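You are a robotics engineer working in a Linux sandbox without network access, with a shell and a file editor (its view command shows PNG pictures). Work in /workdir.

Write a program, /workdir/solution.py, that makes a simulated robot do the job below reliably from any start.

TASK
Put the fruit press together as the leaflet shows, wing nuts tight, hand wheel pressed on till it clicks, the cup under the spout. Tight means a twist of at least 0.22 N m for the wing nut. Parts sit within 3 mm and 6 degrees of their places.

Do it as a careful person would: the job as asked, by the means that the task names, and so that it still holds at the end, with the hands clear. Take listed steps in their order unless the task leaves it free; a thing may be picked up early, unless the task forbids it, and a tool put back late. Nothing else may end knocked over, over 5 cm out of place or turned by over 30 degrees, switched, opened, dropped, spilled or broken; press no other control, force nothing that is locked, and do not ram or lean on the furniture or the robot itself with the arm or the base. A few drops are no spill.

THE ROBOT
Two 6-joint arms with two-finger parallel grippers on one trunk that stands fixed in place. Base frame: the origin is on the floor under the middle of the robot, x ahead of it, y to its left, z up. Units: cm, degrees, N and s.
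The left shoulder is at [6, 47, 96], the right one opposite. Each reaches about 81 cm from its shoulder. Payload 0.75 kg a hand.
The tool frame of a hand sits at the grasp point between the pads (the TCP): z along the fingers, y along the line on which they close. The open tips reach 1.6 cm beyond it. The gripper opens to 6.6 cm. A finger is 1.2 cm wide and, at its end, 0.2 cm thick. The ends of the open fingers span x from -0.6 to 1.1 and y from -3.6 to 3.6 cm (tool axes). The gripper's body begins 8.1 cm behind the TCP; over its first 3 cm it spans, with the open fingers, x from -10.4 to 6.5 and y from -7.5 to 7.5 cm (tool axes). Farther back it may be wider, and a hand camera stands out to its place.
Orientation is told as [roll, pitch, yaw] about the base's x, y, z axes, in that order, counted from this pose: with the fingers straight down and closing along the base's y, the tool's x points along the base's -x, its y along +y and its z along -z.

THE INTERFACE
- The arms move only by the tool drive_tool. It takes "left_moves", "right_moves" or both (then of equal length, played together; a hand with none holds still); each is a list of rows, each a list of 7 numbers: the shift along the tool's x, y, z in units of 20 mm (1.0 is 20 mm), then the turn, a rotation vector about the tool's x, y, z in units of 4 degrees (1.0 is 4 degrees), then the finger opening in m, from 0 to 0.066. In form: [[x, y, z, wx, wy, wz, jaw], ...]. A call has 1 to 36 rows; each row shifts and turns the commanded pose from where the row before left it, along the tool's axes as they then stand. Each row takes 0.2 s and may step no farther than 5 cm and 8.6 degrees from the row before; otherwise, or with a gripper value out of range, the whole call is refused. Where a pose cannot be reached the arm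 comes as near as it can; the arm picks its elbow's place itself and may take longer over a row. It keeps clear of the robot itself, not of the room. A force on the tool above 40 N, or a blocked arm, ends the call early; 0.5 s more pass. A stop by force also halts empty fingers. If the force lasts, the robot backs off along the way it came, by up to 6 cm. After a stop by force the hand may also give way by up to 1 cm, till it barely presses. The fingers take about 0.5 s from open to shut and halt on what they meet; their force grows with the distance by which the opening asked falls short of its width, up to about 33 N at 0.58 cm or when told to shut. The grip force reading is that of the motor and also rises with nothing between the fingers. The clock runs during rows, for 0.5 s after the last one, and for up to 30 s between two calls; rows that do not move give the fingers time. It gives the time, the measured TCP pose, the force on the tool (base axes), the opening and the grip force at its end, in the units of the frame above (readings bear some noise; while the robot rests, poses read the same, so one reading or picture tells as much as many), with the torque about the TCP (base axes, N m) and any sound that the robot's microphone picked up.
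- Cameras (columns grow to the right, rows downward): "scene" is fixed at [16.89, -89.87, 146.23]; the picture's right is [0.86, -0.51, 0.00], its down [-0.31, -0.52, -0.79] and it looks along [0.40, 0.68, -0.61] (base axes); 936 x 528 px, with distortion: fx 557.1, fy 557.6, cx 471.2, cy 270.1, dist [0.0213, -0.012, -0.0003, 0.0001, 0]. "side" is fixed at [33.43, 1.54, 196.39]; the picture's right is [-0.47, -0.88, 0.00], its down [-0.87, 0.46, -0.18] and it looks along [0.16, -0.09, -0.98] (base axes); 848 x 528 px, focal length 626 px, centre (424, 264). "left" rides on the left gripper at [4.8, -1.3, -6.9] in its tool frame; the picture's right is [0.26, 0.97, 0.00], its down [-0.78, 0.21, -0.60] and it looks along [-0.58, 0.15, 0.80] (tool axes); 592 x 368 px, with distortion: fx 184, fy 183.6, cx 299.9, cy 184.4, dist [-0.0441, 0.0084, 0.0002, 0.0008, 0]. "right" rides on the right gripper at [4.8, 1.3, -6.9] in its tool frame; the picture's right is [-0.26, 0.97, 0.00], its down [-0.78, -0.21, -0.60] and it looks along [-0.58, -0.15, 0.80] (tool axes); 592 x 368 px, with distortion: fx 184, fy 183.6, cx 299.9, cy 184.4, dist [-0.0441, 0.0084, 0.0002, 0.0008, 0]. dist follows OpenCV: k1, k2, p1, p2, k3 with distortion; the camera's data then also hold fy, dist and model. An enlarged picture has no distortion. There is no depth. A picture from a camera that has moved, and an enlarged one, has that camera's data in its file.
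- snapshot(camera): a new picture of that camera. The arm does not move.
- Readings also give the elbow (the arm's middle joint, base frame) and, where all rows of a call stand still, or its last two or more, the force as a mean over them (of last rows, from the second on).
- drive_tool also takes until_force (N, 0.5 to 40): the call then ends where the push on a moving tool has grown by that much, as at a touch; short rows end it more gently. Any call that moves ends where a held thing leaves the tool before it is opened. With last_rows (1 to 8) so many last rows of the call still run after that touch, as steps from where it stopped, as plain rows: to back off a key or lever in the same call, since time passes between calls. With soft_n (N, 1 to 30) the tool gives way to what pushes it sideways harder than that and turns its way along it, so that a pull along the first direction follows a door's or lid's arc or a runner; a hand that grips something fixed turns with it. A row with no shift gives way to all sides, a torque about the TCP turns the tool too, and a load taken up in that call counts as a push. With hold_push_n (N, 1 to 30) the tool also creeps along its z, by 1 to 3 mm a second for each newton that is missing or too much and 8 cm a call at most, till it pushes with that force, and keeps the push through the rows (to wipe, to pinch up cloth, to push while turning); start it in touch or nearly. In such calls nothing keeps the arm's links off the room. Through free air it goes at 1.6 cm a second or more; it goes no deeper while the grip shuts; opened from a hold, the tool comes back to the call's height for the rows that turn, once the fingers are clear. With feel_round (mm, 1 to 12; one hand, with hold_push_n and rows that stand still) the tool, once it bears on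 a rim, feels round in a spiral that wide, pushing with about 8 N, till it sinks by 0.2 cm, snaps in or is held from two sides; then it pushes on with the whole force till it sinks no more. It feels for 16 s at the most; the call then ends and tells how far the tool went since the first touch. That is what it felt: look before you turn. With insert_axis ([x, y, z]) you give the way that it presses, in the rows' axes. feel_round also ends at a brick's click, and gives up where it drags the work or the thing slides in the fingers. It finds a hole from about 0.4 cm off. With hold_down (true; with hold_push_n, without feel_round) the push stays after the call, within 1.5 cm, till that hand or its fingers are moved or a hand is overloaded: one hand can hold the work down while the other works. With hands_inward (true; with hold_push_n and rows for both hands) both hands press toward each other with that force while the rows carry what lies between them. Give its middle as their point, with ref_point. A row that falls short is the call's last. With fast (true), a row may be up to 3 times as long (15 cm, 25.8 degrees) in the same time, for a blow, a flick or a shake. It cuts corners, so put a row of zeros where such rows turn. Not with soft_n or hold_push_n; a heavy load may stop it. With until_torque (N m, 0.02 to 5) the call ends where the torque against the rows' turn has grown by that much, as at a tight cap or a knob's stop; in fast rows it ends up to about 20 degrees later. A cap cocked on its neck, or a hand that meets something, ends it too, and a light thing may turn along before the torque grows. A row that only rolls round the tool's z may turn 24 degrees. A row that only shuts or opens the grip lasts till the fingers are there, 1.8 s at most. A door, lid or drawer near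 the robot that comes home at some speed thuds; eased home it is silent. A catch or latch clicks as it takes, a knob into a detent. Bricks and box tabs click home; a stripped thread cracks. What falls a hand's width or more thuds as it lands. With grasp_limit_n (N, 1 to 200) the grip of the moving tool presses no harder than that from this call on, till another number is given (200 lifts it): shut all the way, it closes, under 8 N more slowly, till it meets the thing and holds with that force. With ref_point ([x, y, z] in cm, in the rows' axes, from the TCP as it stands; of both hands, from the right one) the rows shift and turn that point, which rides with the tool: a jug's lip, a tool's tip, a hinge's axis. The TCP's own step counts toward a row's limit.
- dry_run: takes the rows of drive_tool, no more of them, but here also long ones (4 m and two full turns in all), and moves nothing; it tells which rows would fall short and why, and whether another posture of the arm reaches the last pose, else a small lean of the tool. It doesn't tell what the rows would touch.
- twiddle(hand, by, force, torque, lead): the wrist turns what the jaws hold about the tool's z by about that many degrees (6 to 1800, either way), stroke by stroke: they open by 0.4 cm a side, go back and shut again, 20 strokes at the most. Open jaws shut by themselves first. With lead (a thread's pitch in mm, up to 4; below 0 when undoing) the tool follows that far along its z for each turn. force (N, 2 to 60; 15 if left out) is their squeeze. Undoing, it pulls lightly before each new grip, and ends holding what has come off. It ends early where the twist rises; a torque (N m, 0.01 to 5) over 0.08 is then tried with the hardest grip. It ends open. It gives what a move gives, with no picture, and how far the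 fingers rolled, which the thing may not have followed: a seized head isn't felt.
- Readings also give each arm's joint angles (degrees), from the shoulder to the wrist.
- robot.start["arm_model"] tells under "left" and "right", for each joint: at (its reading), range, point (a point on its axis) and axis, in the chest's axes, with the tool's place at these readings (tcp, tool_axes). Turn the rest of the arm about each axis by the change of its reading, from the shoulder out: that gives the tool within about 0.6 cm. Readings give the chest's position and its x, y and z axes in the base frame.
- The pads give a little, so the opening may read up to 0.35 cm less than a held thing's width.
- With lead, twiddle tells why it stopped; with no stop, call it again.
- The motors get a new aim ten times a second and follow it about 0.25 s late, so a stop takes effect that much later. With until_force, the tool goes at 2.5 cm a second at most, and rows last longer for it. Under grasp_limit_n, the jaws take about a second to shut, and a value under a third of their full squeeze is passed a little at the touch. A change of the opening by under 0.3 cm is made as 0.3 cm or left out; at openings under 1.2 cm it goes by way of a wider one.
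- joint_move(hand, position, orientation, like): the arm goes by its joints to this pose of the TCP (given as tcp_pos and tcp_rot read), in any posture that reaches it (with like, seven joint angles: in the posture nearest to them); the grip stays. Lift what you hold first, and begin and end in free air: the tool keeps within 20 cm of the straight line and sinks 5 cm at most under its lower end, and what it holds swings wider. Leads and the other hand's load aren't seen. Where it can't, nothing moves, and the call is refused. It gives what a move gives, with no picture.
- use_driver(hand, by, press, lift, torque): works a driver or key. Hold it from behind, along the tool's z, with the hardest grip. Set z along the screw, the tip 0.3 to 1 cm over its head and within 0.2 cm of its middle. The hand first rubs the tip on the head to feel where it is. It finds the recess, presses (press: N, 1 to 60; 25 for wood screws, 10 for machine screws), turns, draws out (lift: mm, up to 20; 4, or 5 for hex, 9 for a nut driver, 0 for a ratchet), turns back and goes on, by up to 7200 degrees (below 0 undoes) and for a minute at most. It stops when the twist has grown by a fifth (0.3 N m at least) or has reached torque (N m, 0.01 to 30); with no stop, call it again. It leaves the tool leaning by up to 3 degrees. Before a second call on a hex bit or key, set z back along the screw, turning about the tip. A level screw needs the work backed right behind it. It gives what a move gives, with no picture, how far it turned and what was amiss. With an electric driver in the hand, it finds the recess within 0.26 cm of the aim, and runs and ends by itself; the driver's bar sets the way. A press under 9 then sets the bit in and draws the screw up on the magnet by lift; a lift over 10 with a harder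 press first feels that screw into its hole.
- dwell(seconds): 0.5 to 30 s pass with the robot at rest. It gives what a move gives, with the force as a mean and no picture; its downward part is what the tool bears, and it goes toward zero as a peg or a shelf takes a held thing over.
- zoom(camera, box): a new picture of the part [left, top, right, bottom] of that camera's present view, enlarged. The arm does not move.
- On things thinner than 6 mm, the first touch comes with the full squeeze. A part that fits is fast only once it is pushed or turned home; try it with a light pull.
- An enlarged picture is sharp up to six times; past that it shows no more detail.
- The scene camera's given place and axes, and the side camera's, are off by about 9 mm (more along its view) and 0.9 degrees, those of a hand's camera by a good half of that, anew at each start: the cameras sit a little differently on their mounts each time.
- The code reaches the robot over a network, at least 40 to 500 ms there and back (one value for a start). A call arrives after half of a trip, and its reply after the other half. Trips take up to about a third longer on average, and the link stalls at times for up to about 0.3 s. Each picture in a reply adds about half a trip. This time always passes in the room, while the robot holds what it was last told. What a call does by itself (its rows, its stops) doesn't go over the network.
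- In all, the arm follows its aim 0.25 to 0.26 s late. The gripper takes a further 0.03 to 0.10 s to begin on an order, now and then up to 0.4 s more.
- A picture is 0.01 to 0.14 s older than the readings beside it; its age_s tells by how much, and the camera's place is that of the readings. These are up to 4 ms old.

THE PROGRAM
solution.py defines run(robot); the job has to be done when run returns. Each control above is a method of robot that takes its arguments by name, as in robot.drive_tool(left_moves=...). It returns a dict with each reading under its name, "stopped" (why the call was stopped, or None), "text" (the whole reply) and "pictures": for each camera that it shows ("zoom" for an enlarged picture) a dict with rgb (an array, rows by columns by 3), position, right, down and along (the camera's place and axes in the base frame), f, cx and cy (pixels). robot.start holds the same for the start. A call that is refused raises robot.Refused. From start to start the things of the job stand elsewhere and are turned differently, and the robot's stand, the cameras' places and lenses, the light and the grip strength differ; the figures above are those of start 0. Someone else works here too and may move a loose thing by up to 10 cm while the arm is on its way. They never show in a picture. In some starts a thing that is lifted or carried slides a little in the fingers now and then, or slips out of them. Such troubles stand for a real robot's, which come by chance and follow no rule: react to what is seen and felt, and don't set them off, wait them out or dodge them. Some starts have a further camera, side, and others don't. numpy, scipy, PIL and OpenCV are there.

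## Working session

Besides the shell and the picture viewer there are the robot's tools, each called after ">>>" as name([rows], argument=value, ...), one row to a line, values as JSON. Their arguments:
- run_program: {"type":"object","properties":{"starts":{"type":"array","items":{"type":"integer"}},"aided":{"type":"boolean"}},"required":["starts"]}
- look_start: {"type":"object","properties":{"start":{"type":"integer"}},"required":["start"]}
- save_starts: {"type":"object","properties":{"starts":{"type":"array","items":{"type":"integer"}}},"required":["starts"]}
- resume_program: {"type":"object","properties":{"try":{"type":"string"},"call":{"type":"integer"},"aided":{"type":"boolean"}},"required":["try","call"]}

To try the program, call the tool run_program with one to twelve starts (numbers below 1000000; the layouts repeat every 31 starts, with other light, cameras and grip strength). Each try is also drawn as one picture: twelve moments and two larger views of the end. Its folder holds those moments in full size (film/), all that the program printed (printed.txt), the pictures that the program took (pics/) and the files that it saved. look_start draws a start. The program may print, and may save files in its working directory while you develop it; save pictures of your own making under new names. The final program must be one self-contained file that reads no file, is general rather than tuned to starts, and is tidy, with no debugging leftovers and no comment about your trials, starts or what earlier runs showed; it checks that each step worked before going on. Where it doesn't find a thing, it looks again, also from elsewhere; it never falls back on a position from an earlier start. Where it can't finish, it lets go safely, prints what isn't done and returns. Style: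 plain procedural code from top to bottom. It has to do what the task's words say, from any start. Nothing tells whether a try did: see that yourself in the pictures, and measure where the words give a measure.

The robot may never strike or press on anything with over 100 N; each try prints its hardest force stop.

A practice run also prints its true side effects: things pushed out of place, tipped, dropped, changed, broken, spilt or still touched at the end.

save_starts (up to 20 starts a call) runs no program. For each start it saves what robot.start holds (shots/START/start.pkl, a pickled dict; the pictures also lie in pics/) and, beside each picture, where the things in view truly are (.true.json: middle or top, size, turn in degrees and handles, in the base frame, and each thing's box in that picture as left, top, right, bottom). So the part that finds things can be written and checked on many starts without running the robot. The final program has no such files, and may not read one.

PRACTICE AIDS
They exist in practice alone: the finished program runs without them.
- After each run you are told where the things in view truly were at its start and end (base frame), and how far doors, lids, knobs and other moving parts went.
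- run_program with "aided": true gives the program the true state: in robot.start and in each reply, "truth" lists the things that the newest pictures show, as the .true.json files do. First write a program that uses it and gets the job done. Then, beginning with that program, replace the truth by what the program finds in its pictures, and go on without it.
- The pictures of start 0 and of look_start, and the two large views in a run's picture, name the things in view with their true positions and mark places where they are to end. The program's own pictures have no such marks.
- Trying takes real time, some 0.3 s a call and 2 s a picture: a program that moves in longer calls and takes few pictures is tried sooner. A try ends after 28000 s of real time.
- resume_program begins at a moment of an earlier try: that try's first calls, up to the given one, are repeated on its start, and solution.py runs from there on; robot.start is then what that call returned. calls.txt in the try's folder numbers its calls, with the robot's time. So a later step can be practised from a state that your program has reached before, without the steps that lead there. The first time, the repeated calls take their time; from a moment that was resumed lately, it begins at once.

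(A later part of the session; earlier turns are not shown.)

```bash
cd /workdir/dev; cat src/j_look.py
```

```text
# ---------------------------------------------------------------- looking

OUTLOOKS = np.array([[10.0, -19, 102, 0, 107, -48], [17, -1, 87, 0, 107, -58], [56, 10, 58, 0, 91, 21], [50, -12, 89, 0, 79, 11]])
WEDGED = [(0, 0, 0), (0.6, -9, 0), (1.0, -12.5, 0), (1.15, -16, 0), (1.3, -20, 0), (0.6, 9, 0), (1.0, 13, 0), (1.0, 0, 8.5), (1.0, 0, -8.5)]
IN_GROOVE = [(0, 0, 0), (0.1, 9, 0), (0.1, -9, 0)]
SLIPS = [pose(turns(1, turn), [x, 0, z]) for turn in range(-30, 31, 10) for x, z in ((0, 0), (0.8, 0), (-0.8, 0), (0, 0.8), (0, -0.8))]
SHIFTING = np.array([0.5, 0.5, 0.1, 1, 1, 6])
LOOSE_PARTS = [YOKE, WHEEL, HOOP, STRAINER, CUP, NUT, NUT, SLEEVE, SLEEVE]


def take_view(camera, points=None):
    """A new picture, enlarged round the points if there are any."""
    if points is None:
        picture = world.robot.snapshot(camera=camera.name)['pictures'][camera.name]
    else:
        size = camera.lens.size
        uv = np.clip(project(camera.lens, apply(inverse(place(camera)), points)), 0, size)
        extent = size * np.clip(np.max(np.ptp(uv, axis=0) / size), 1 / 6, 1)
        corner = np.clip((uv.min(0) + uv.max(0) - extent) / 2, 0, size - extent)
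        picture = world.robot.zoom(camera=camera.name, box=np.r_[corner, corner + extent].round().tolist())['pictures']['zoom']
    world.P[camera.slot, camera.slot] += np.diag(np.repeat([0.004, 0.015] if camera.hand else [0.01, 0.003], 3) ** 2)
    return make_view(camera, picture)


def fit(thing, view, least=0.45):
    """Measure the thing and believe the result if its edges agree; None if the view does not show it."""
    found = measure(thing, view)
    if found and found.count > 30:
        if found.quality > least and found.surprise < 7:
            believe(found)
            return True
        return False


def ball(centre, radius):
    return centre + radius * np.vstack([np.eye(3), -np.eye(3)])


def outline(kind, T, margin=1.15):
    return apply(T, kind.middle + (kind.skin[::7] - kind.middle) * margin)


def shows(camera, thing, stance=None):
    """How many of the thing's marks the camera sees, counted up to a hundred."""
    return len(visible_marks(thing, camera, camera.lens, stance or present_stance(), 100)[0])


def agreement(thing, T, views, sigma=STANDING):
    """How well the thing's edges agree with the views if it lies at about T."""
    before = thing.T, world.x.copy(), world.P.copy()
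    reseat(thing, T, sigma)
    fits = [found for found in (measure(thing, view) for view in views) if found and found.count > 30]
    thing.T, world.x, world.P = before
    return np.average([found.quality for found in fits], weights=[found.scale for found in fits]) if fits else 0


def nut_poses(T):
    """A lying nut rolls onto one wing or the other, and a standing one spins."""
    if abs(wrap(lean(T), 180)) < 20:
        return [T @ at(yaw=a) for a in range(0, 180, 20)], [0.1, 0.1, 0.15, 1, 1, 8]
    ground = at(*T[:2, 3], TABLE, heading(T[:3, 2]) + 90) @ at(y=-0.9)
    return [nearest_alike(NUT, ground @ rest, T) for rest in NUT.rests[:4]], [0.25, 0.25, 0.02, 0.1, 0.1, 6]


def stave_poses(T):
    """A stave in a pocket or a rack stands upright on the floor, or leans wedged between the walls."""
    sockets = [(place(world.base) @ pocket(k), WEDGED) for k in range(10)]
    for rack in [place(thing) for thing in world.things if thing.kind is RACK]:
        sockets.append((rack @ at(np.clip(apply(inverse(rack) @ T, STAVE.middle)[0], -12, 12), 0, RACK_FLOOR), IN_GROOVE))
    poses = [nearest_alike(STAVE, socket @ pose(rot([x, y, 0]), Z * rise), T) for socket, ways in sockets
             if norm(apply(socket, STAVE.middle) - apply(T, STAVE.middle)) < 2.2 for rise, x, y in ways]
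    return poses, [0.1, 0.1, 0.12, 1.5, 1.5, 2]


def nearest_alike(kind, T, other):
    return max(T @ np.array(kind.alike), key=lambda same: np.sum((same * other)[:3, :3]))


def reconsider(thing, views):
    """Of the poses that a part may have taken unseen, go on with the one that fits best."""
    T = place(thing)
    poses, sigma = nut_poses(T) if thing.kind is NUT else stave_poses(T)
    scores = [agreement(thing, other, views, sigma) for other in poses]
    scores[:1] = [score + 0.04 * (thing.kind is STAVE) for score in scores[:1]]
    if poses and norm(gap(T, poses[np.argmax(scores)]) * [0, 0, 8, 1, 1, 1]) > (10 if thing.kind is NUT else 5):
        reseat(thing, poses[np.argmax(scores)], sigma)


def regain(thing, views):
    """A held part may have pivoted between the pads and slid along them. Go on with the pose that the views together bear out best."""
    T, start, outcomes = own_pose(thing), (thing.T, world.x, world.P), []
    for slip in [None] + SLIPS:
        thing.T, world.x, world.P = [value.copy() for value in start]
        score, verdicts = 0.1 * len(views) ** 0.5, []
        if slip is not None:
            reseat(thing, at(PAD_X_OFFSET, 0, 0.8) @ slip @ at(-PAD_X_OFFSET, 0, -0.8) @ T, np.zeros(6), thing.hand)
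            doubt(thing, [0.35, 0.08, 0.35, 1.2, 5, 1.2])
            score = -0.03 * norm(gap(np.eye(4), slip) * [1, 1, 1, 0.1, 0.1, 0.1])
        for view in views:
            found = measure(thing, view)
            if found and found.count > 30:
                score += min(found.count / 120, 1) * (found.quality - 0.25)
                verdicts.append(found.quality > 0.48)
                if verdicts[-1]:
                    believe(found)
        outcomes.append((score, verdicts, thing.T, world.x, world.P))
    _, verdicts, thing.T, world.x, world.P = max(outcomes, key=lambda outcome: outcome[0])
    return verdicts


def views_of(thing, landmarks, points, cameras):
    """Pictures from those of the cameras that show the thing, with the landmarks in them measured."""
    views = [take_view(camera, points) for camera in cameras if shows(camera, thing) > 35]
    for view in views:
        for landmark in landmarks:
            fit(landmark, view)
    return views


def look(thing, landmarks, points, cameras, play=SHIFTING):
    """Measure the thing and the landmarks round the points, allowing a loose thing that play if it does not fit at once.
    Tells whether it is there, or None if no camera sees its place."""
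    views = views_of(thing, landmarks, points, cameras)
    if thing.kind in (NUT, STAVE) and not thing.hand:
        reconsider(thing, views)
    before = world.x, world.P.copy()
    verdicts = [fit(thing, view) for view in views]
    if thing.hand and False in verdicts:
        world.x, world.P = before
        views += views_of(thing, landmarks, points, [camera for camera in world.cameras if camera not in cameras])
        verdicts = regain(thing, sorted(views, key=lambda view: -view.lens.f[0] / norm(place(view.camera)[:3, 3] - place(thing)[:3, 3])))
    elif verdicts.count(False) > verdicts.count(True):
        doubt(thing, play)
        verdicts = [fit(thing, view, 0.52) for view in views]
    return verdicts.count(True) >= verdicts.count(False) if any(verdict is not None for verdict in verdicts) else None


def fixed_cameras():
    return [camera for camera in world.cameras if not camera.hand]


def sees(camera, points, stance=None, but=None):
    """The share of the points that lie in the camera's open view."""
    return np.mean(in_sight(camera, points, stance or present_stance(), but))


def watch(arm, points, but=None, across=np.zeros(3)):
    """Take the hand to where its camera has the points in open view, if possible looking across that direction."""
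    centre, size = points.mean(0), norm(points - points.mean(0)).max()
    azimuth, dip, roll, far = [g.ravel() for g in np.meshgrid(range(0, 360, 20), (10, 25, 40, 55, 70, 85), range(0, 360, 45), (15, 23, 34))]
    sight = turns(2, azimuth) @ turns(1, 90 + dip)
    R = sight @ turns(2, roll) @ turns(1, 18)
    Q = joints_for(arm, pose(R, centre - sight[:, :, 2] * (far + size)[:, None] - R @ arm.camera.T[:3, 3]))
    costs = strain(arm, Q) + norm(Q - arm.q) / 150 + far / 12 + 4 * (sight[:, :, 2] @ across) ** 2 + (not across.any()) * (85 - dip) / 40
    mate = other_arm(arm)
    others, mates, best = hindrances(arm), scenery(arm_shapes(mate, true_joints(mate), mate.opening)), (np.inf, None)
    for k in np.argsort(costs)[:300]:
        if costs[k] < best[0] and all(clearance(moving_shapes(arm, Q[k]), near, room + 1) > room for near, room in ((mates, 6.5), (others, 3.5))):
            seen = sees(arm.camera, points, {**present_stance(), arm.name: (Q[k] - world.x[arm.error], arm.opening)}, but)
            if seen > 0.4 and costs[k] + 8 * (1 - seen) < best[0]:
                best = costs[k] + 8 * (1 - seen), Q[k]
    if best[1] is not None:
        travel(arm, best[1])
        rest(arm)
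    return best[1] is not None


def free_arms(point):
    return sorted([arm for arm in world.arms if not arm.held], key=lambda arm: norm(point - arm.shoulder))


def find(thing, views, area=WORK_AREA, ways=(0,)):
    """Search the views for the thing and look closer at what may be it. If it is there, it joins the world's things."""
    kind, wary, others = thing.kind, len(ways) > 1, scenery(shapes_of(world.things))
    for T, score in search(kind, views, area, ways):
        if score < 0.35:
            break
        frame, spots = ball(apply(T, kind.middle), kind.radius + 2.5), apply(T, kind.spots)
        if not any(sees(camera, spots) > 0.7 for camera in world.cameras if camera.hand or not wary):
            any(watch(arm, spots) for arm in free_arms(T[:3, 3]))
        close = [take_view(camera, frame) for camera in world.cameras if sees(camera, spots) > 0.7] or views
        guesses = [search(kind, close, T[:2, 3] + [[-3, -3], [3, 3]], [way])[0] for way in ways]
        T, score = max(guesses, key=lambda guess: wary and guess[1] + 3 * agreement(thing, guess[0], close))
        before = world.x, world.P.copy()
        reseat(thing, T, STANDING * np.array([0.3, 0.3, 1, 1, 1, 1]))
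        world.things.append(thing)
        verdicts = [fit(thing, view, (0.6 if view.camera.hand else 0.5) if wary else 0.42) for view in close]
        if score > 0.55 and verdicts.count(True) >= max(verdicts.count(False), 1) and clearance(shapes_of([thing]), others, 0, -0.33) > -0.33:
            return True
        world.things.pop()
        world.x, world.P = before
    return False


def overview(move, turn=0):
    """Pictures of the whole table from the fixed cameras and from several postures of each free arm, turned that far at the shoulder."""
    views = [take_view(camera) for camera in fixed_cameras()]
    for arm in free_arms(np.zeros(3)):
        for q in (OUTLOOKS + [turn, 0, 0, 0, 0, 0]) * arm.mirror:
            move(arm, q)
            views.append(take_view(arm.camera))
            fit(arm.fingers, views[-1])
        move(arm, PARK)
    return views


def peer_round(thing, views, ways):
    """Look for the thing on those patches of the table that the views show least."""
    grid = np.array([(x, y, TABLE + 1) for x in np.arange(30, 82, 2.0) for y in np.arange(-58, 59, 2.0)])
    space = np.min([distance(m, apply(inverse(T), grid + Z * z)) for m, T in shapes_of(world.things) for z in (0, 4.4)], 0)
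    grid = grid[(space > 0.8) & (np.min([norm(grid - arm.shoulder) for arm in world.arms], 0) < 80)]
    need = np.exp(-sum(in_sight(view.camera, grid, view.stance) * 1.0 for view in views))
    close = norm(grid[:, None] - grid) < 5.5
    for _ in range(8):
        k = np.argmax(close @ need)
        patch, need = grid[close[k]], need * ~close[k]
        for arm in free_arms(grid[k]):
            if watch(arm, patch):
                if find(thing, [take_view(arm.camera, apply(at(*grid[k]), ring(9, 0)))], grid[k, :2] + [[-8, -8], [8, 8]], ways):
                    return True
                break
    return False


def locate(thing):
    """Find a lost thing: near where it was, then from other sides, then anywhere."""
    centre, ways = thing.T[:3, 3], range(len(thing.kind.rests))
    ground = at(*centre[:2], TABLE + 1)
    area, frame = centre[:2] + [[-14, -14], [14, 14]], apply(ground, ring(13 + thing.kind.radius / 2, 0))
    patch, views = apply(ground, ring(4, 0) + ring(10, 0)), []
    for arm in [None] + free_arms(centre) if centre.any() else []:
        if arm is None or watch(arm, patch):
            views += [take_view(camera, frame) for camera in world.cameras if sees(camera, patch) > 0.2]
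            if find(thing, views, area, ways):
                return True
    for arm in free_arms(centre):
        park(arm)
    views = overview(travel, world.random.uniform(-15, 0))
    return find(thing, views, WORK_AREA, ways) or peer_round(thing, views, ways)


def add_thing(kind, T, sigma):
    world.things.append(new_thing(kind, T, sigma))
    return world.things[-1]


def find_base(views):
    """Tells whether at least two of the views agree on where the press stands."""
    guesses = sorted([search(BASE, [view])[0] + (view,) for view in views], key=lambda guess: -guess[1])
    before = world.x, world.P.copy()
    world.base = add_thing(BASE, guesses[0][0], [6, 6, 0.02, 0.1, 0.1, 8])
    if sum(bool(fit(world.base, view, 0.4)) for _, _, view in guesses) >= 2:
        return True
    world.things.pop()
    world.x, world.P = before
    return False


def survey():
    """Look over the table from all sides and find the press and its parts."""
    for arm in world.arms:
        swing_to(arm, (arm.q + PARK) / 2)
        swing_to(arm, PARK)
    for turn in (0, -8, -16):
        views = overview(swing_to, turn)
        if find_base(views):
            break
    else:
        raise Setback('the press was not found')
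    behind_press = place(world.base)[:2, 3] + [[12, -25], [32, 25]]
    add_thing(LEAFLET, search(LEAFLET, views, behind_press)[0][0], STANDING)
    for kind in [FULL_RACK] * 2 + LOOSE_PARTS:
        thing = new_thing(kind, np.eye(4), STANDING)
        if find(thing, views):
            for view in views if kind is not NUT else []:
                fit(thing, view, 0.5)
            if kind is FULL_RACK:
                thing.kind = RACK
                for slot in RACK_SLOTS:
                    add_thing(STAVE, place(thing) @ slot, [0.3, 0.3, 0.03, 1, 1, 2])
        else:
            world.lost.append(thing)
    for thing in list(world.lost):
        if peer_round(thing, views, (0,)):
            world.lost.remove(thing)
        else:
            reseat(thing, np.eye(4), STANDING)
```

```bash
cd /workdir/dev; cat src/k_handle.py
```

```text
# ---------------------------------------------------------------- taking and setting parts

SLIDING = np.array([0.15, 0.02, 0.15, 0.4, 3, 0.4])
SETTLING = np.array([0.1, 0.1, 0.1, 2, 2, 4])
SURE_ENOUGH, TO_TABLE = 0.06, 0.4


def near(arm, T, way, posture):
    travel(arm, joints_for(arm, shifted(T, way), posture))
    rest(arm)


def settle(arm, goal, point, way, tolerance):
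    """Come along way until the point (in the tool's frame) lies where the tool pose goal puts it; tells what is missing."""
    for attempt in range(5):
        run_up(arm, goal, way)
        miss = gap(tool_pose(arm) @ at(*point), goal @ at(*point))
        if attempt and -miss[:3] @ unit(way) > 0.7:
            break
        learn(arm, 0.85 * miss, apply(goal, point))
        if norm(miss[:3]) < tolerance:
            break
    return norm(miss[:3])


def grasp_pose(move):
    return place(move.thing) @ move.thing.kind.alike[move.take.index] @ move.grip.T


def look_at_fingers(arm, thing, play=SHIFTING, landmarks=()):
    """Measure a thing at or between the fingers: with the fixed cameras or the other hand's if the hand's own does not show it."""
    points = np.vstack([outline(thing.kind, place(thing)), ball(tool_pose(arm)[:3, 3], 2.5)])
    seen = look(thing, [arm.fingers, *landmarks], points, [arm.camera], play)
    second = seen or look(thing, [arm.fingers, *landmarks], points, fixed_cameras(), play)
    seen, helper = seen if second is None else second, other_arm(arm)
    if seen is None and not thing.hand and watch(helper, points[::3], thing):
        seen = look(thing, [arm.fingers, *landmarks], points, [helper.camera], play)
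        park(helper)
    return seen


def in_groove(stave, rack):
    """A stave in a rack has gone wherever the rack went; it may have slid along the groove."""
    T = inverse(place(rack)) @ place(stave)
    doubt(rack, [0.2, 0.2, 0, 0, 0, 1])
    tie(stave, rack, nearest_alike(STAVE, at(apply(T, STAVE.middle)[0], 0, RACK_FLOOR), T), [0.3, 0.06, 0.03, 0.7, 0.5, 1])


def hold(arm, thing, grip):
    """The jaws have shut: the thing now lies between the pads, squared to them."""
    T = inverse(tool_pose(arm)) @ place(thing)
    slip = inverse(grip) @ inverse(T)
    reseat(thing, pose(rot(rotvec(slip[:3, :3]) * [1, 0, 1]), slip[:3, 3] * Y) @ T, np.zeros(6), arm)
    doubt(thing, [0.15, 0.06, 0.15, 1.5, 3, 1.5])
    arm.held, arm.width, thing.seated = thing, arm.opening, False


def let_go(move, T, sigma=SETTLING):
    """Leave the held part, which will then have that pose, and draw the hand back."""
    arm, thing = move.arm, move.thing
    if move.put.spot.rim or thing.kind is not CUP:
        rest(arm)
    for daring in (0, 0.5):
        out = way_out(arm, true_joints(arm), move.grip, hindrances(arm), scenery(shapes_of([thing])), daring=daring)
        if out.cost < np.inf:
            break
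    reseat(thing, T, sigma)
    arm.held, arm.jaw = None, out.opening
    drive(arm, [arm.aim] * 3)
    run_back(arm, out.way)


def run_back(arm, way):
    glide(arm, shifted(tool_pose(arm), way))
    rest(arm)


def grasp(move):
    arm, thing, way = move.arm, move.thing, move.take.way
    planned, racks = place(thing), [rack for rack in [move.take.spot.anchor] if rack.kind is RACK]
    for rack in racks:
        in_groove(thing, rack)
    set_jaws(arm, move.take.opening)
    near(arm, grasp_pose(move), way, move.take.q)
    for share in (0.6, 0):
        if look_at_fingers(arm, thing, SHIFTING * [1, 1, 1, 2, 2, 0.1] if racks else SHIFTING, racks) is False:
            lose(thing)
            raise Surprise(f'the {thing.kind.name} is not where it was')
        if norm(gap(planned, place(thing)) * [1, 1, 1, 0.2, 0.2, 0.1]) > 2.5:
            raise Surprise(f'the {thing.kind.name} has shifted')
        glide(arm, *[shifted(grasp_pose(move), way * part) for part in ((1, 0.75) if share else (0.2,))])
        if settle(arm, shifted(grasp_pose(move), way * share), np.zeros(3), way * 0.15, 0.3 if share else 0.2) > 0.7:
            run_back(arm, way * (1 - share))
            doubt(thing, SHIFTING)
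            raise Setback(f'the fingers did not get round the {thing.kind.name}')
    if thing.kind is NUT:
        glide(arm, shifted(grasp_pose(move), -Z * TO_TABLE))
        drive(arm, [arm.aim + bracing(arm, arm.q, -Z * 1.5)] * 2)
        shut(arm)
    else:
        set_jaws(arm, 0, grasp_limit_n=200)
    if abs(arm.opening - move.grip.width + 0.15) > 0.4:
        set_jaws(arm, move.take.opening)
        run_back(arm, way)
        lose(thing)
        raise Setback(f'the fingers missed the {thing.kind.name}')
    hold(arm, thing, thing.kind.alike[move.take.index] @ move.grip.T)
    arm.errand = move


def draw_out(move, path):
    """Lift the held part by these shifts; if it sticks, leave it where it is."""
    arm, start, before = move.arm, tool_pose(move.arm), place(move.thing)
    stopped = drive(arm, aims_for(arm, postures_to(arm, [shifted(start, shift) for shift in path], 0.5)), True)['stopped']
    if stopped or tool_pose(arm)[2, 3] - start[2, 3] < min(path[-1][2] - 1.6, 1.0):
        with suppress(Setback):
            glide(arm, start)
        let_go(move, before, 2.5 * SETTLING)
        raise Setback(f'the {move.thing.kind.name} sticks')


def goal_of(move, shift=0.0, home=False):
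    """Where the part is to be let go, or to come to rest, as things are now known."""
    where = move.put.spot
    T = (where.homes if home else where.places)[move.put.index] @ inverse(move.thing.kind.alike[move.take.index])
    return shifted(place(where.anchor) @ inverse(where.origin) @ T, shift)


def entry_of(move):
    """How far over its goal the part meets the rim."""
    return move.put.spot.rim - (goal_of(move) - goal_of(move, home=True))[2, 3]


def tool_for(move, shift=0.0):
    return goal_of(move, shift) @ inverse(own_pose(move.thing))


def foot_of(move):
    """The middle of the held part's underside, in the tool's frame."""
    return apply(own_pose(move.thing) @ move.thing.kind.alike[move.take.index], np.zeros(3))


def miss_of(move):
    """The shift from the held part's foot to its goal."""
    return apply(tool_for(move), foot_of(move)) - apply(tool_pose(move.arm), foot_of(move))


def mouth_of(move):
    return apply(tool_for(move, Z * entry_of(move)), foot_of(move))


def widest_doubt(move):
    """The standard deviation of the held part's foot against its spot, as a vector the way it is greatest."""
    J = (sway(move.thing, mouth_of(move)) - sway(move.put.spot.anchor, mouth_of(move)))[:3] * [[1], [1], [0.6]]
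    values, vectors = np.linalg.eigh(J @ world.P @ J.T)
    return vectors[:, -1] * np.sqrt(values[-1])


def look_at_seat(move, cameras):
    thing, anchor = move.thing, move.put.spot.anchor
    marks = [anchor] if anchor.kind is RACK else [world.base] + [t for t in world.things if t.kind is YOKE and t.seated]
    return look(thing, marks, np.vstack([outline(thing.kind, place(thing)), ball(mouth_of(move), 4)]), cameras)


def take_aim(move, *limits):
    """Measure the part against its seat, unless it can't be made out. The other hand's camera helps, from the sides where
    more doubt is left than the limits allow."""
    helper = other_arm(move.arm)
    rest(move.arm)
    doubt(move.thing, SLIDING / 2)
    seen = look_at_seat(move, [camera for camera in world.cameras if camera is not helper.camera or not parked(helper)])
    for limit in limits:
        if norm(widest_doubt(move)) > limit and watch(helper, ball(mouth_of(move) + Z, 1.5), move.thing, unit(widest_doubt(move))):
            seen = look_at_seat(move, [helper.camera])
    return seen is not False


def peck(move, scatter):
    """Dab the part at the rim, righting the aim each time, until it dips in."""
    arm, entry = move.arm, entry_of(move)
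    depth = 0.6 if entry else 0.3
    for k in range(5 if scatter else 3):
        aside = scatter * np.array([np.cos(2.5 * k), np.sin(2.5 * k), 0]) * (k > 0)
        run_up(arm, tool_for(move, Z * (entry - depth) + aside), Z * (depth + 0.6))
        miss = miss_of(move)
        if -miss[2] < entry - 0.25 and norm(miss[:2]) < 0.6 or entry < 0.5 and norm(miss[:2] + aside[:2]) < 0.08:
            return True
        learn(arm, np.r_[0.8 * (miss + aside)[:2], np.zeros(4)], apply(tool_pose(arm), foot_of(move)))
    return False


def lower(move):
    """Take the part down until it stands or sticks; tells whether it may be let go there."""
    entry = entry_of(move)
    for depth in np.unique([1.2, entry + 0.4, entry + 1.0, entry + 1.6]):
        glide(move.arm, tool_for(move, Z * (entry - depth)))
        sunk = entry + miss_of(move)[2]
        if sunk < min(entry - 0.7, 0.55) or entry and norm(miss_of(move)[:2]) > 0.9:
            return False
        if depth > entry and (move.put.spot.deep_enough or entry - 0.3) < sunk < depth - 0.15:
            return True
    return sunk > min(entry - 0.4, entry / 2)


def gone_in(move):
    """A stave may give way in the fingers instead of going in: see that its foot is down between the walls."""
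    if move.thing.kind is not STAVE:
        return True
    doubt(move.thing, 2 * SLIDING)
    seen = take_aim(move, 2 * SURE_ENOUGH)
    miss, entry = miss_of(move), entry_of(move)
    return seen and norm(miss[:2]) < 0.5 and entry + miss[2] > min(0.5, entry / 3)


def thread_in(move):
    """Bring the part from just over its rim down into its seat. An aim that has to be changed much is taken again."""
    arm, where = move.arm, move.put.spot
    way = 0.8 * unit(where.path[0])
    for attempt in range(6):
        with suppress(Bump):
            settle(arm, tool_for(move, Z * (entry_of(move) + 0.6)), foot_of(move), way, 0.3)
            meant = tool_for(move)
            aimed = take_aim(move, 0 if attempt % 2 else SURE_ENOUGH, SURE_ENOUGH)
            if not (within_reach(move, true_joints(arm)) or restance(move) and within_reach(move, true_joints(arm))):
                break
            if norm(gap(meant, tool_for(move)) * [1, 1, 1, 0.14, 0.14, 0.03]) < 1.2:
                entry = entry_of(move)
                settle(arm, tool_for(move, Z * (entry + 0.4)), foot_of(move), way, 0.15)
                if aimed and peck(move, 0.04 * attempt * bool(entry)) and (not entry or lower(move) and gone_in(move)):
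                    if not where.finish or where.finish(move):
                        return
        draw_out(move, [Z * (entry_of(move) + 0.8 + miss_of(move)[2])])
    raise Setback(f'the {move.thing.kind.name} did not go in')


def within_reach(move, posture):
    q = joints_for(move.arm, tool_for(move), posture)
    room = room_left(move.arm, q, move.arm.opening, hindrances(move.arm), move.put.spot.daring)
    return excess(move.arm, q) < 1 and np.abs(q - posture).max() < 45 and room > -0.5


def restance(move):
    """Choose the part's pose at its spot anew, for the grip as it has turned out; tells whether there is one."""
    stance = stance_at(move.thing, move.put.spot, move.arm, present_grip(move))
    move.put = move.put if stance is NO_WAY else stance
    return stance is not NO_WAY


def present_grip(move):
    """The grip as it has turned out."""
    T = inverse(own_pose(move.thing) @ move.thing.kind.alike[move.take.index])
    return Record(T=T, width=move.arm.opening + 0.12, opening=move.grip.opening + move.arm.opening + 0.12 - move.grip.width, cost=0.0)


def deliver(move, exact):
    """Carry the held part to its spot and leave it there."""
    arm, thing, where = move.arm, move.thing, move.put.spot
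    for attempt in range(3):
        restance(move)
        near(arm, tool_for(move), where.path[-1] + Z, move.put.q)
        doubt(thing, SLIDING)
        look_at_seat(move, [arm.camera])
        q = joints_for(arm, tool_for(move), move.put.q)
        if excess(arm, q) < 1 and room_left(arm, q, arm.opening, hindrances(arm), where.daring) > -0.1 + 0.2 * (attempt == 0):
            break
    else:
        raise Setback(f'the {thing.kind.name} sits badly in the fingers')
    glide(arm, *[tool_for(move, shift) for shift in [where.path[-1] + Z, *where.path[::-1]] if norm(shift) > entry_of(move) + 0.9])
    if exact or where.rim:
        thread_in(move)
    else:
        settle(arm, tool_for(move, Z * 0.6), foot_of(move), Z * 0.8, 0.25)
        if where.finish:
            return where.finish(move)
        lower(move)
    let_go(move, goal_of(move, home=True))


def carry(move, exact):
    """Make the move. A part that is already on its way into the spot is only pushed on."""
    park(other_arm(move.arm))
    grasp(move)
    miss, turn = miss_of(move), gap(tool_pose(move.arm), tool_for(move))[3:]
    if norm(miss[:2]) < 0.5 and norm(turn) < 20 and -miss[2] < entry_of(move) - 0.5 and not move.put.spot.finish:
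        if lower(move) and gone_in(move):
            return let_go(move, goal_of(move, home=True))
    draw_out(move, move.take.spot.path)
    look_at_fingers(move.arm, move.thing)
    deliver(move, exact)


def shove(move):
    arm, thing, way = move.arm, move.thing, move.take.way
    start = place(thing) @ move.grip.T
    park(other_arm(arm))
    set_jaws(arm, move.take.opening)
    near(arm, start, way, move.take.q)
    look_at_fingers(arm, thing)
    start = shifted(start, apply(place(thing), thing.kind.middle) - apply(move.take.spot.places[0], thing.kind.middle))
    glide(arm, shifted(start, way), shifted(start, way * 0.2))
    settle(arm, start, np.zeros(3), way * 0.15, 0.25)
    glide(arm, shifted(start, move.take.spot.path[-1]), start, pace=0.25)
    run_back(arm, way)


def rake(thing, shift, move):
    """Sweep the thing along the table with the held stave, and put the stave back."""
    glide(move.arm, tool_for(move), tool_for(move, shift), tool_for(move, 0.8 * shift), tool_for(move, 0.8 * shift + 3 * Z), pace=0.3)
    reseat(thing, shifted(place(thing), 0.8 * shift), STANDING)
    lose(thing)
    put_aside(move.arm)


def put_aside(arm):
    """Put what the hand holds back where it stood, or on a free place of the table."""
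    errand = arm.errand
    if norm(miss_of(errand)[:2]) < 1 and -miss_of(errand)[2] < entry_of(errand) + 0.5:
        draw_out(errand, [Z * (entry_of(errand) + 1.5 + miss_of(errand)[2])])
    turned = abs(arm.opening + 0.15 - errand.grip.width) > 0.5
    move = Record(thing=arm.held, arm=arm, grip=errand.grip if turned else present_grip(errand), cost=0.0, take=errand.take)
    source = errand.take.spot
    back = [source] if source.anchor.kind is RACK and source is not errand.put.spot and not turned else []
    arm.errand = move
    for stop in chain(back, islice(free_places(move.thing, [[move]]), 80)):
        move.put = stance_at(move.thing, stop, arm, move.grip)
        if move.put is not NO_WAY:
            return deliver(move, False)
    move.put = errand.put
    raise Setback(f'there is no place to put down the {move.thing.kind.name}')


def inspect(thing, play, closely=False):
    """Look at a thing that has been let go, from elsewhere too if it does not show. It is lost if it is not there."""
    points, marks = outline(thing.kind, place(thing), 1.6), [world.base]
    seen = None if closely else look(thing, marks, points, world.cameras, play)
    for arm in free_arms(points[0]):
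        if not seen and watch(arm, points[::5], thing, unit(world.random.normal(size=3)) * closely):
            seen = look(thing, marks, points, world.cameras if closely else [arm.camera], play)
    if seen is False:
        lose(thing)
        raise Setback(f'the {thing.kind.name} is not where it was put')
```

```bash
cd /workdir/dev; cat src/m_job.py src/l_fasten.py
```

```text
# ---------------------------------------------------------------- the job

SETBACKS = 10


def check_table():
    """Loose things that the fixed cameras no longer show in their places count as lost."""
    views = [take_view(camera) for camera in fixed_cameras()]
    for thing in list(world.things):
        if not thing.seated and thing.kind not in (BASE, LEAFLET):
            fits = [found.quality for found in (measure(thing, view) for view in views) if found and found.count > 60]
            if fits and max(fits) < 0.35:
                with suppress(Setback):
                    inspect(thing, SHIFTING)


def loose(kind):
    return [thing for thing in world.things if thing.kind is kind and not thing.seated]


def tidy_up(kind):
    """Empty the hands and bring the knowledge of the table up to date."""
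    for arm in world.arms:
        if arm.held:
            put_aside(arm)
    check_table()
    for thing in list(world.lost):
        if thing.T[:3, 3].any() or thing.kind is kind and not loose(kind):
            if locate(thing):
                world.lost.remove(thing)
            else:
                reseat(thing, np.eye(4), STANDING)
    if not loose(kind):
        raise Setback(f'no {kind.name} was found')


def middle_of(thing):
    return apply(place(thing), thing.kind.middle)


def arrivals(kind, target):
    return [thing for thing in loose(kind) if norm(middle_of(thing) - apply(target.homes[0], kind.middle)) < 2.5]


def choose_move(kind, seat_for, rescuing):
    """The next move toward seating a part of that kind, and whether it ends in the seat."""
    target = seat_for()
    things = arrivals(kind, target) or loose(kind)
    move = rescuing_move(kind) if rescuing else NO_WAY
    move = next_move(things, target) if move is NO_WAY else move
    move = clearing_move(things, seat_for) if move is NO_WAY else move
    for daring in (0.25, 0.5, 0.75):
        move = next_move(things, target, daring) if move is NO_WAY else move
    for thing in things:
        move = nudging_move(thing) if move is NO_WAY else move
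    if move is NO_WAY:
        raise Setback(f'no arm can bring the {kind.name} to its place')
    return move, move.put.spot is target


def sits_well(thing, target):
    """Whether the thing is seen at home in its seat. A first look that speaks against it is checked from close by."""
    kind, expected = thing.kind, place(thing)
    for closely in (False, True):
        inspect(thing, 2.5 * SETTLING, closely)
        home = place(target.anchor) @ inverse(target.origin) @ target.homes[0]
        off, tilt = middle_of(thing) - apply(home, kind.middle), abs(wrap(lean(place(thing)), 180))
        if norm(off[:2]) < {CUP: 0.2, STAVE: 0.55}.get(kind, 0.35) and abs(off[2]) < (0.6 if kind is STRAINER else 0.3) and tilt < (8 if kind is STAVE else 5):
            return True
        if not closely:
            reseat(thing, expected, SETTLING)
    return False


def stand_up(stave, target):
    """Push the top of a leaning stave over its foot, so that it drops into the pocket."""
    for _ in range(2):
        home = place(target.anchor) @ inverse(target.origin) @ target.homes[0]
        top = max(apply(place(stave), [Z * 0.9, Z * (STAVE_LENGTH - 0.9)]), key=lambda point: point[2])
        shift = (home[:3, 3] - top) * [1, 1, 0]
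        move = shoving_move(stave, top, shift) if norm(shift) > 0.5 else NO_WAY
        if move is NO_WAY:
            break
        shove(move)
        reseat(stave, nearest_alike(STAVE, home, place(stave)), SETTLING)
        if sits_well(stave, target):
            return True
    return False


def install(kind, *which):
    """Bring a part of that kind to its seat and see that it sits there."""
    setbacks, world.failures = 0, []
    for _ in range(3 * SETBACKS):
        move = None
        try:
            target = kind.seat(*which)
            for thing in arrivals(kind, target):
                if not thing.hand:
                    thing.seated = sits_well(thing, target) or kind is STAVE and stand_up(thing, target)
                    if thing.seated:
                        return thing
                    print(f'trying again: the {kind.name} sits askew')
            tidy_up(kind)
            move, last = choose_move(kind, lambda: kind.seat(*which), setbacks < SETBACKS / 2)
            if not move.grip.width:
                shove(move)
                lose(move.thing)
                continue
            carry(move, last)
            if not last:
                inspect(move.thing, 2.5 * SETTLING)
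        except Setback as setback:
            print(f'trying again: {setback}')
            world.failures += [move] if move and not isinstance(setback, Surprise) else []
            setbacks += 1
            if setbacks > SETBACKS:
                break
    raise Setback(f'the {kind.name} could not be put in its place')


def fasten(side):
    nut = None
    for attempt in range(SETBACKS // 2):
        nut = nut if nut and nut.seated else install(NUT, side)
        try:
            return tighten(nut_arm(side), nut, side, 0.1 + 0.05 * attempt)
        except Setback as setback:
            print(f'trying again: {setback}')
    raise Setback('a wing nut could not be tightened')


def fill_pockets():
    for k in pocket_order():
        install(STAVE, k)


STRAINER.seat, STAVE.seat, HOOP.seat, SLEEVE.seat = strainer_seat, pocket_seat, hoop_seat, sleeve_seat
YOKE.seat, NUT.seat, WHEEL.seat, CUP.seat = yoke_seat, nut_seat, wheel_seat, cup_seat
STEPS = [('the strainer', install, STRAINER), ('the staves', fill_pockets), ('the hoop', install, HOOP),
         ('the left sleeve', install, SLEEVE, 1), ('the right sleeve', install, SLEEVE, -1), ('the yoke', install, YOKE),
         ('the left wing nut', fasten, 1), ('the right wing nut', fasten, -1), ('the hand wheel', install, WHEEL), ('the cup', install, CUP)]


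def withdraw():
    """Put down whatever is still held and take both hands well clear of the press."""
    for arm in world.arms * 4:
        with suppress(Setback):
            if arm.held:
                put_aside(arm)
            park(arm)


def run(robot):
    set_up(robot)
    done = 0
    try:
        survey()
        for _, step, *details in STEPS:
            step(*details)
            done += 1
        print('the press is put together')
    except Setback as setback:
        print(f'giving up: {setback}; not done: ' + ', '.join(step[0] for step in STEPS[done:]))
    if world.things:
        withdraw()


# ---------------------------------------------------------------- wing nuts and hand wheel
# A nut is turned by the level hand, which swings about the post and takes a new grip for each stroke.

PILOT, PITCH, NUT_TRAVEL, WING_HEIGHT = 0.13, 0.125, 0.92, 1.7
MOST_TWIST, ENOUGH_TWIST, PRYING_TWIST, SLIPPING_TWIST, FIRST_TURN = 0.7, 0.42, 0.27, 0.2, 66


def post_top(side):
    return place(world.base) @ at(0, side * POST_Y, POST_TOP)


def level_tool(side, azimuth, height):
    """The tool that reaches past the post from that side, its pads that high over the post's top."""
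    R = turns(2, azimuth + 180) @ turns(1, 90)
    return post_top(side) @ pose(R, Z * height - R @ [PAD_X_OFFSET, 0, -0.4])


def azimuth_of(arm):
    return heading(place(world.base)[:3, :3].T @ -tool_pose(arm)[:3, 2]) % 360


def swing_range(arm, side):
    """The least and the greatest azimuth from which the level hand can work at the post."""
    others = scenery(shapes_of([t for t in world.things if t.kind is not NUT and not t.hand]) + room())
    middle, ends = heading(apply(inverse(post_top(side)), arm.shoulder)) % 360, []
    for sign in (-1, 1):
        reach, q = 0, NEUTRAL
        while reach < 66:
            q = joints_for(arm, level_tool(side, middle + sign * (reach + 2), 0.85), q)
            if strain(arm, q) == np.inf or room_left(arm, q, 5.2, others) < TIGHT:
                break
            reach += 2
        ends.append(middle + sign * reach)
    return ends


def nut_arm(side):
    return max(world.arms, key=lambda arm: np.ptp(swing_range(arm, side)) + side * arm.shoulder[1] / 4)


def nut_seat(side=1):
    return seat(at(0, side * POST_Y, POST_TOP - PILOT), ROUND, PILOT, grips=NUT.square_grips, finish=lambda move: start_thread(move, side),
                swings=[about_post(side, share * FIRST_TURN) for share in (1 / 3, 2 / 3, 1)])


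def about_post(side, turn):
    """The motion that screws a nut that far down the post."""
    return post_top(side) @ at(yaw=-turn) @ inverse(post_top(side))


def start_thread(move, side):
    """Turn the held nut on the post's tip, pressing lightly; a pull tells whether the thread has taken."""
    arm = move.arm
    arc = [shifted(about_post(side, turn) @ tool_pose(arm), -0.4 * Z) for turn in np.linspace(0, FIRST_TURN, 24)]
    glide(arm, *arc)
    down = tool_pose(arm)
    glide(arm, shifted(down, Z * 0.9))
    if tool_pose(arm)[2, 3] - down[2, 3] < 0.35:
        move.put.spot.homes = about_post(side, FIRST_TURN) @ np.array(move.put.spot.homes)
        return True
    glide(arm, *[shifted(T, Z * 1.3) for T in arc[::-1]])
    return False


def swing(arm, side, azimuth, height, jaw, **options):
    """Swing the level hand about the post, or about the nut where it has hold of it; tells the twist that the arm then reads."""
    start, postures = azimuth_of(arm), [true_joints(arm)]
    meant = level_tool(side, start, height)
    drawn = meant[:3, :3] @ ((inverse(meant) @ tool_pose(arm))[:3, 3] * [0, 1, 0.5]) * (0.2 < arm.opening < 4)
    for share in easing(int(abs(azimuth - start) / 7.2) + 3):
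        postures.append(joints_for(arm, shifted(level_tool(side, start + (azimuth - start) * share, height), drawn), postures[-1]))
    arm.jaw = jaw
    reply = drive(arm, aims_for(arm, postures[1:]), jaw == 0, **options)
    if reply['stopped']:
        return np.inf if 'torque' in reply['stopped'] else np.nan
    return reply[arm.name + '_ft_torque'][2]


def take_hold(arm, side, azimuth, level):
    """Swing the open hand back and shut it on the nut. What it misses after a stop tells the command that the robot has set."""
    goal, hub = level_tool(side, azimuth, level), apply(post_top(side), Z * level)
    for attempt in range(8):
        swing(arm, side, azimuth, level, 5.2)
        miss = gap(tool_pose(arm), goal)
        if arm.astray:
            arm.aim, arm.astray = arm.aim - correction(arm, miss, hub), False
        else:
            learn(arm, 0.5 * miss, hub)
        if norm(miss[:3]) < 0.45 + 0.1 * attempt and not shut(arm, 22)['stopped'] and arm.opening > 0.3:
            return True
        set_jaws(arm, 5.2, may_stop=True, grasp_limit_n=200)
        swing(arm, side, azimuth - 25, level, 5.2)
    return False


def stroke(arm, side, level, steps, idle):
    """Turn the held nut step by step. Tells 1 if it resists and pries the jaws apart, or 0.5 if they slip on the tips of its wings,
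    and the twist. A twist in the last step alone may come from the hand brushing the spindle."""
    narrowest, slipping = arm.opening, False
    for azimuth, readings in zip(steps, idle):
        reading = swing(arm, side, azimuth, level, 0, grasp_limit_n=200 if arm.opening > 1.6 else 22, until_torque=MOST_TWIST)
        twist, narrowest = reading - np.median(readings), min(narrowest, arm.opening)
        if arm.opening > 1.35 and (twist > PRYING_TWIST and arm.opening > narrowest + 0.3 or twist > ENOUGH_TWIST and azimuth > steps[-1]):
            return 1, min(twist, MOST_TWIST)
        if not twist < ENOUGH_TWIST:
            break
        if slipping and twist > SLIPPING_TWIST:
            return 0.5, twist
        slipping = arm.opening > 2.9 and twist > SLIPPING_TWIST
        readings += [reading] if twist < SLIPPING_TWIST else []
    return 0, 0.0


def tighten(arm, nut, side, allowance):
    """Run the nut down stroke by stroke until the twist has grown well over that of the idle swing, and see that it is down on the yoke."""
    low, high = swing_range(arm, side)
    steps, proof = np.linspace(high, low, 2 + int((high - low) / 15))[1:], 0
    depth = post_top(side)[2, 3] - place(nut)[2, 3]
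    park(other_arm(arm))
    set_jaws(arm, 5.2, may_stop=True, grasp_limit_n=200)
    tool = level_tool(side, (low + high) / 2, WING_HEIGHT - depth)
    near(arm, tool, -4.5 * tool[:3, 2], NEUTRAL)
    glide(arm, shifted(tool, -4.5 * tool[:3, 2]), tool)
    swing(arm, side, high, WING_HEIGHT - depth, 5.2)
    idle = [[swing(arm, side, azimuth, WING_HEIGHT - depth, 5.2)] for azimuth in steps]
    for _ in range(48):
        if proof >= 1 or not take_hold(arm, side, high, WING_HEIGHT - depth):
            break
        over_hub = arm.opening < 0.7
        more, twist = stroke(arm, side, WING_HEIGHT - depth, steps, idle)
        proof += more
        depth = NUT_TRAVEL if proof else min(depth + PITCH * ((0.5 if high - low > 105 else 0.25) + over_hub), NUT_TRAVEL)
        reseat(nut, post_top(side) @ at(z=-depth, yaw=azimuth_of(arm) + 90 * (arm.opening > 2.9)), [0.05, 0.05, 0.25, 1, 1, 15])
        if proof:
            rest(arm)
        set_jaws(arm, 5.2, may_stop=True, grasp_limit_n=200)
    run_back(arm, -4.5 * tool_pose(arm)[:3, 2])
    arm.astray = True
    inspect(nut, [0, 0, 0.3, 0, 0, 20])
    depth = post_top(side)[2, 3] - place(nut)[2, 3]
    if proof < 1 or depth < NUT_TRAVEL - allowance:
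        raise Setback('the wing nut is still loose')
    print(f'a wing nut is tight: {twist:.2f} N m, {10 * depth:.1f} mm down its post')


def wheel_seat():
    yoke = next((thing for thing in world.things if thing.kind is YOKE and thing.seated), None)
    return seat(at(z=PIN_FOOT + YOKE_HOME * (not yoke)), WHEEL.alike, PIN_TOP - PIN_FOOT, anchor=yoke, finish=press_home)


def press_home(move):
    """Push the held wheel down, harder and harder until it clicks, righting any tilt and sideways push on the way."""
    arm, hub = move.arm, place(move.thing)[:3, 3]
    reply = rest(arm)
    start, upright = arm.aim, tool_pose(arm)
    for force in np.minimum(np.arange(4, 46, 2.5), 36):
        surplus = (reply[arm.name + '_ft_force'] - Z * force) * [0.5, 0.5, 0.9]
        tilt = gap(tool_pose(arm), upright) * [0, 0, 0, 1, 1, 1]
        aim = arm.aim + bracing(arm, arm.q, surplus, hub - upright[:3, 3]) + correction(arm, tilt, hub)
        reply = drive(arm, np.linspace(arm.aim, aim, 4)[[1, 2, 3, 3]], True)
        clicked = 'snap' in reply['text'] or 'click' in reply['text']
        if clicked or reply['stopped']:
            break
    drive(arm, np.linspace(arm.aim, start, 7), True)
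    if clicked:
        print('the hand wheel has clicked')
    return clicked
```

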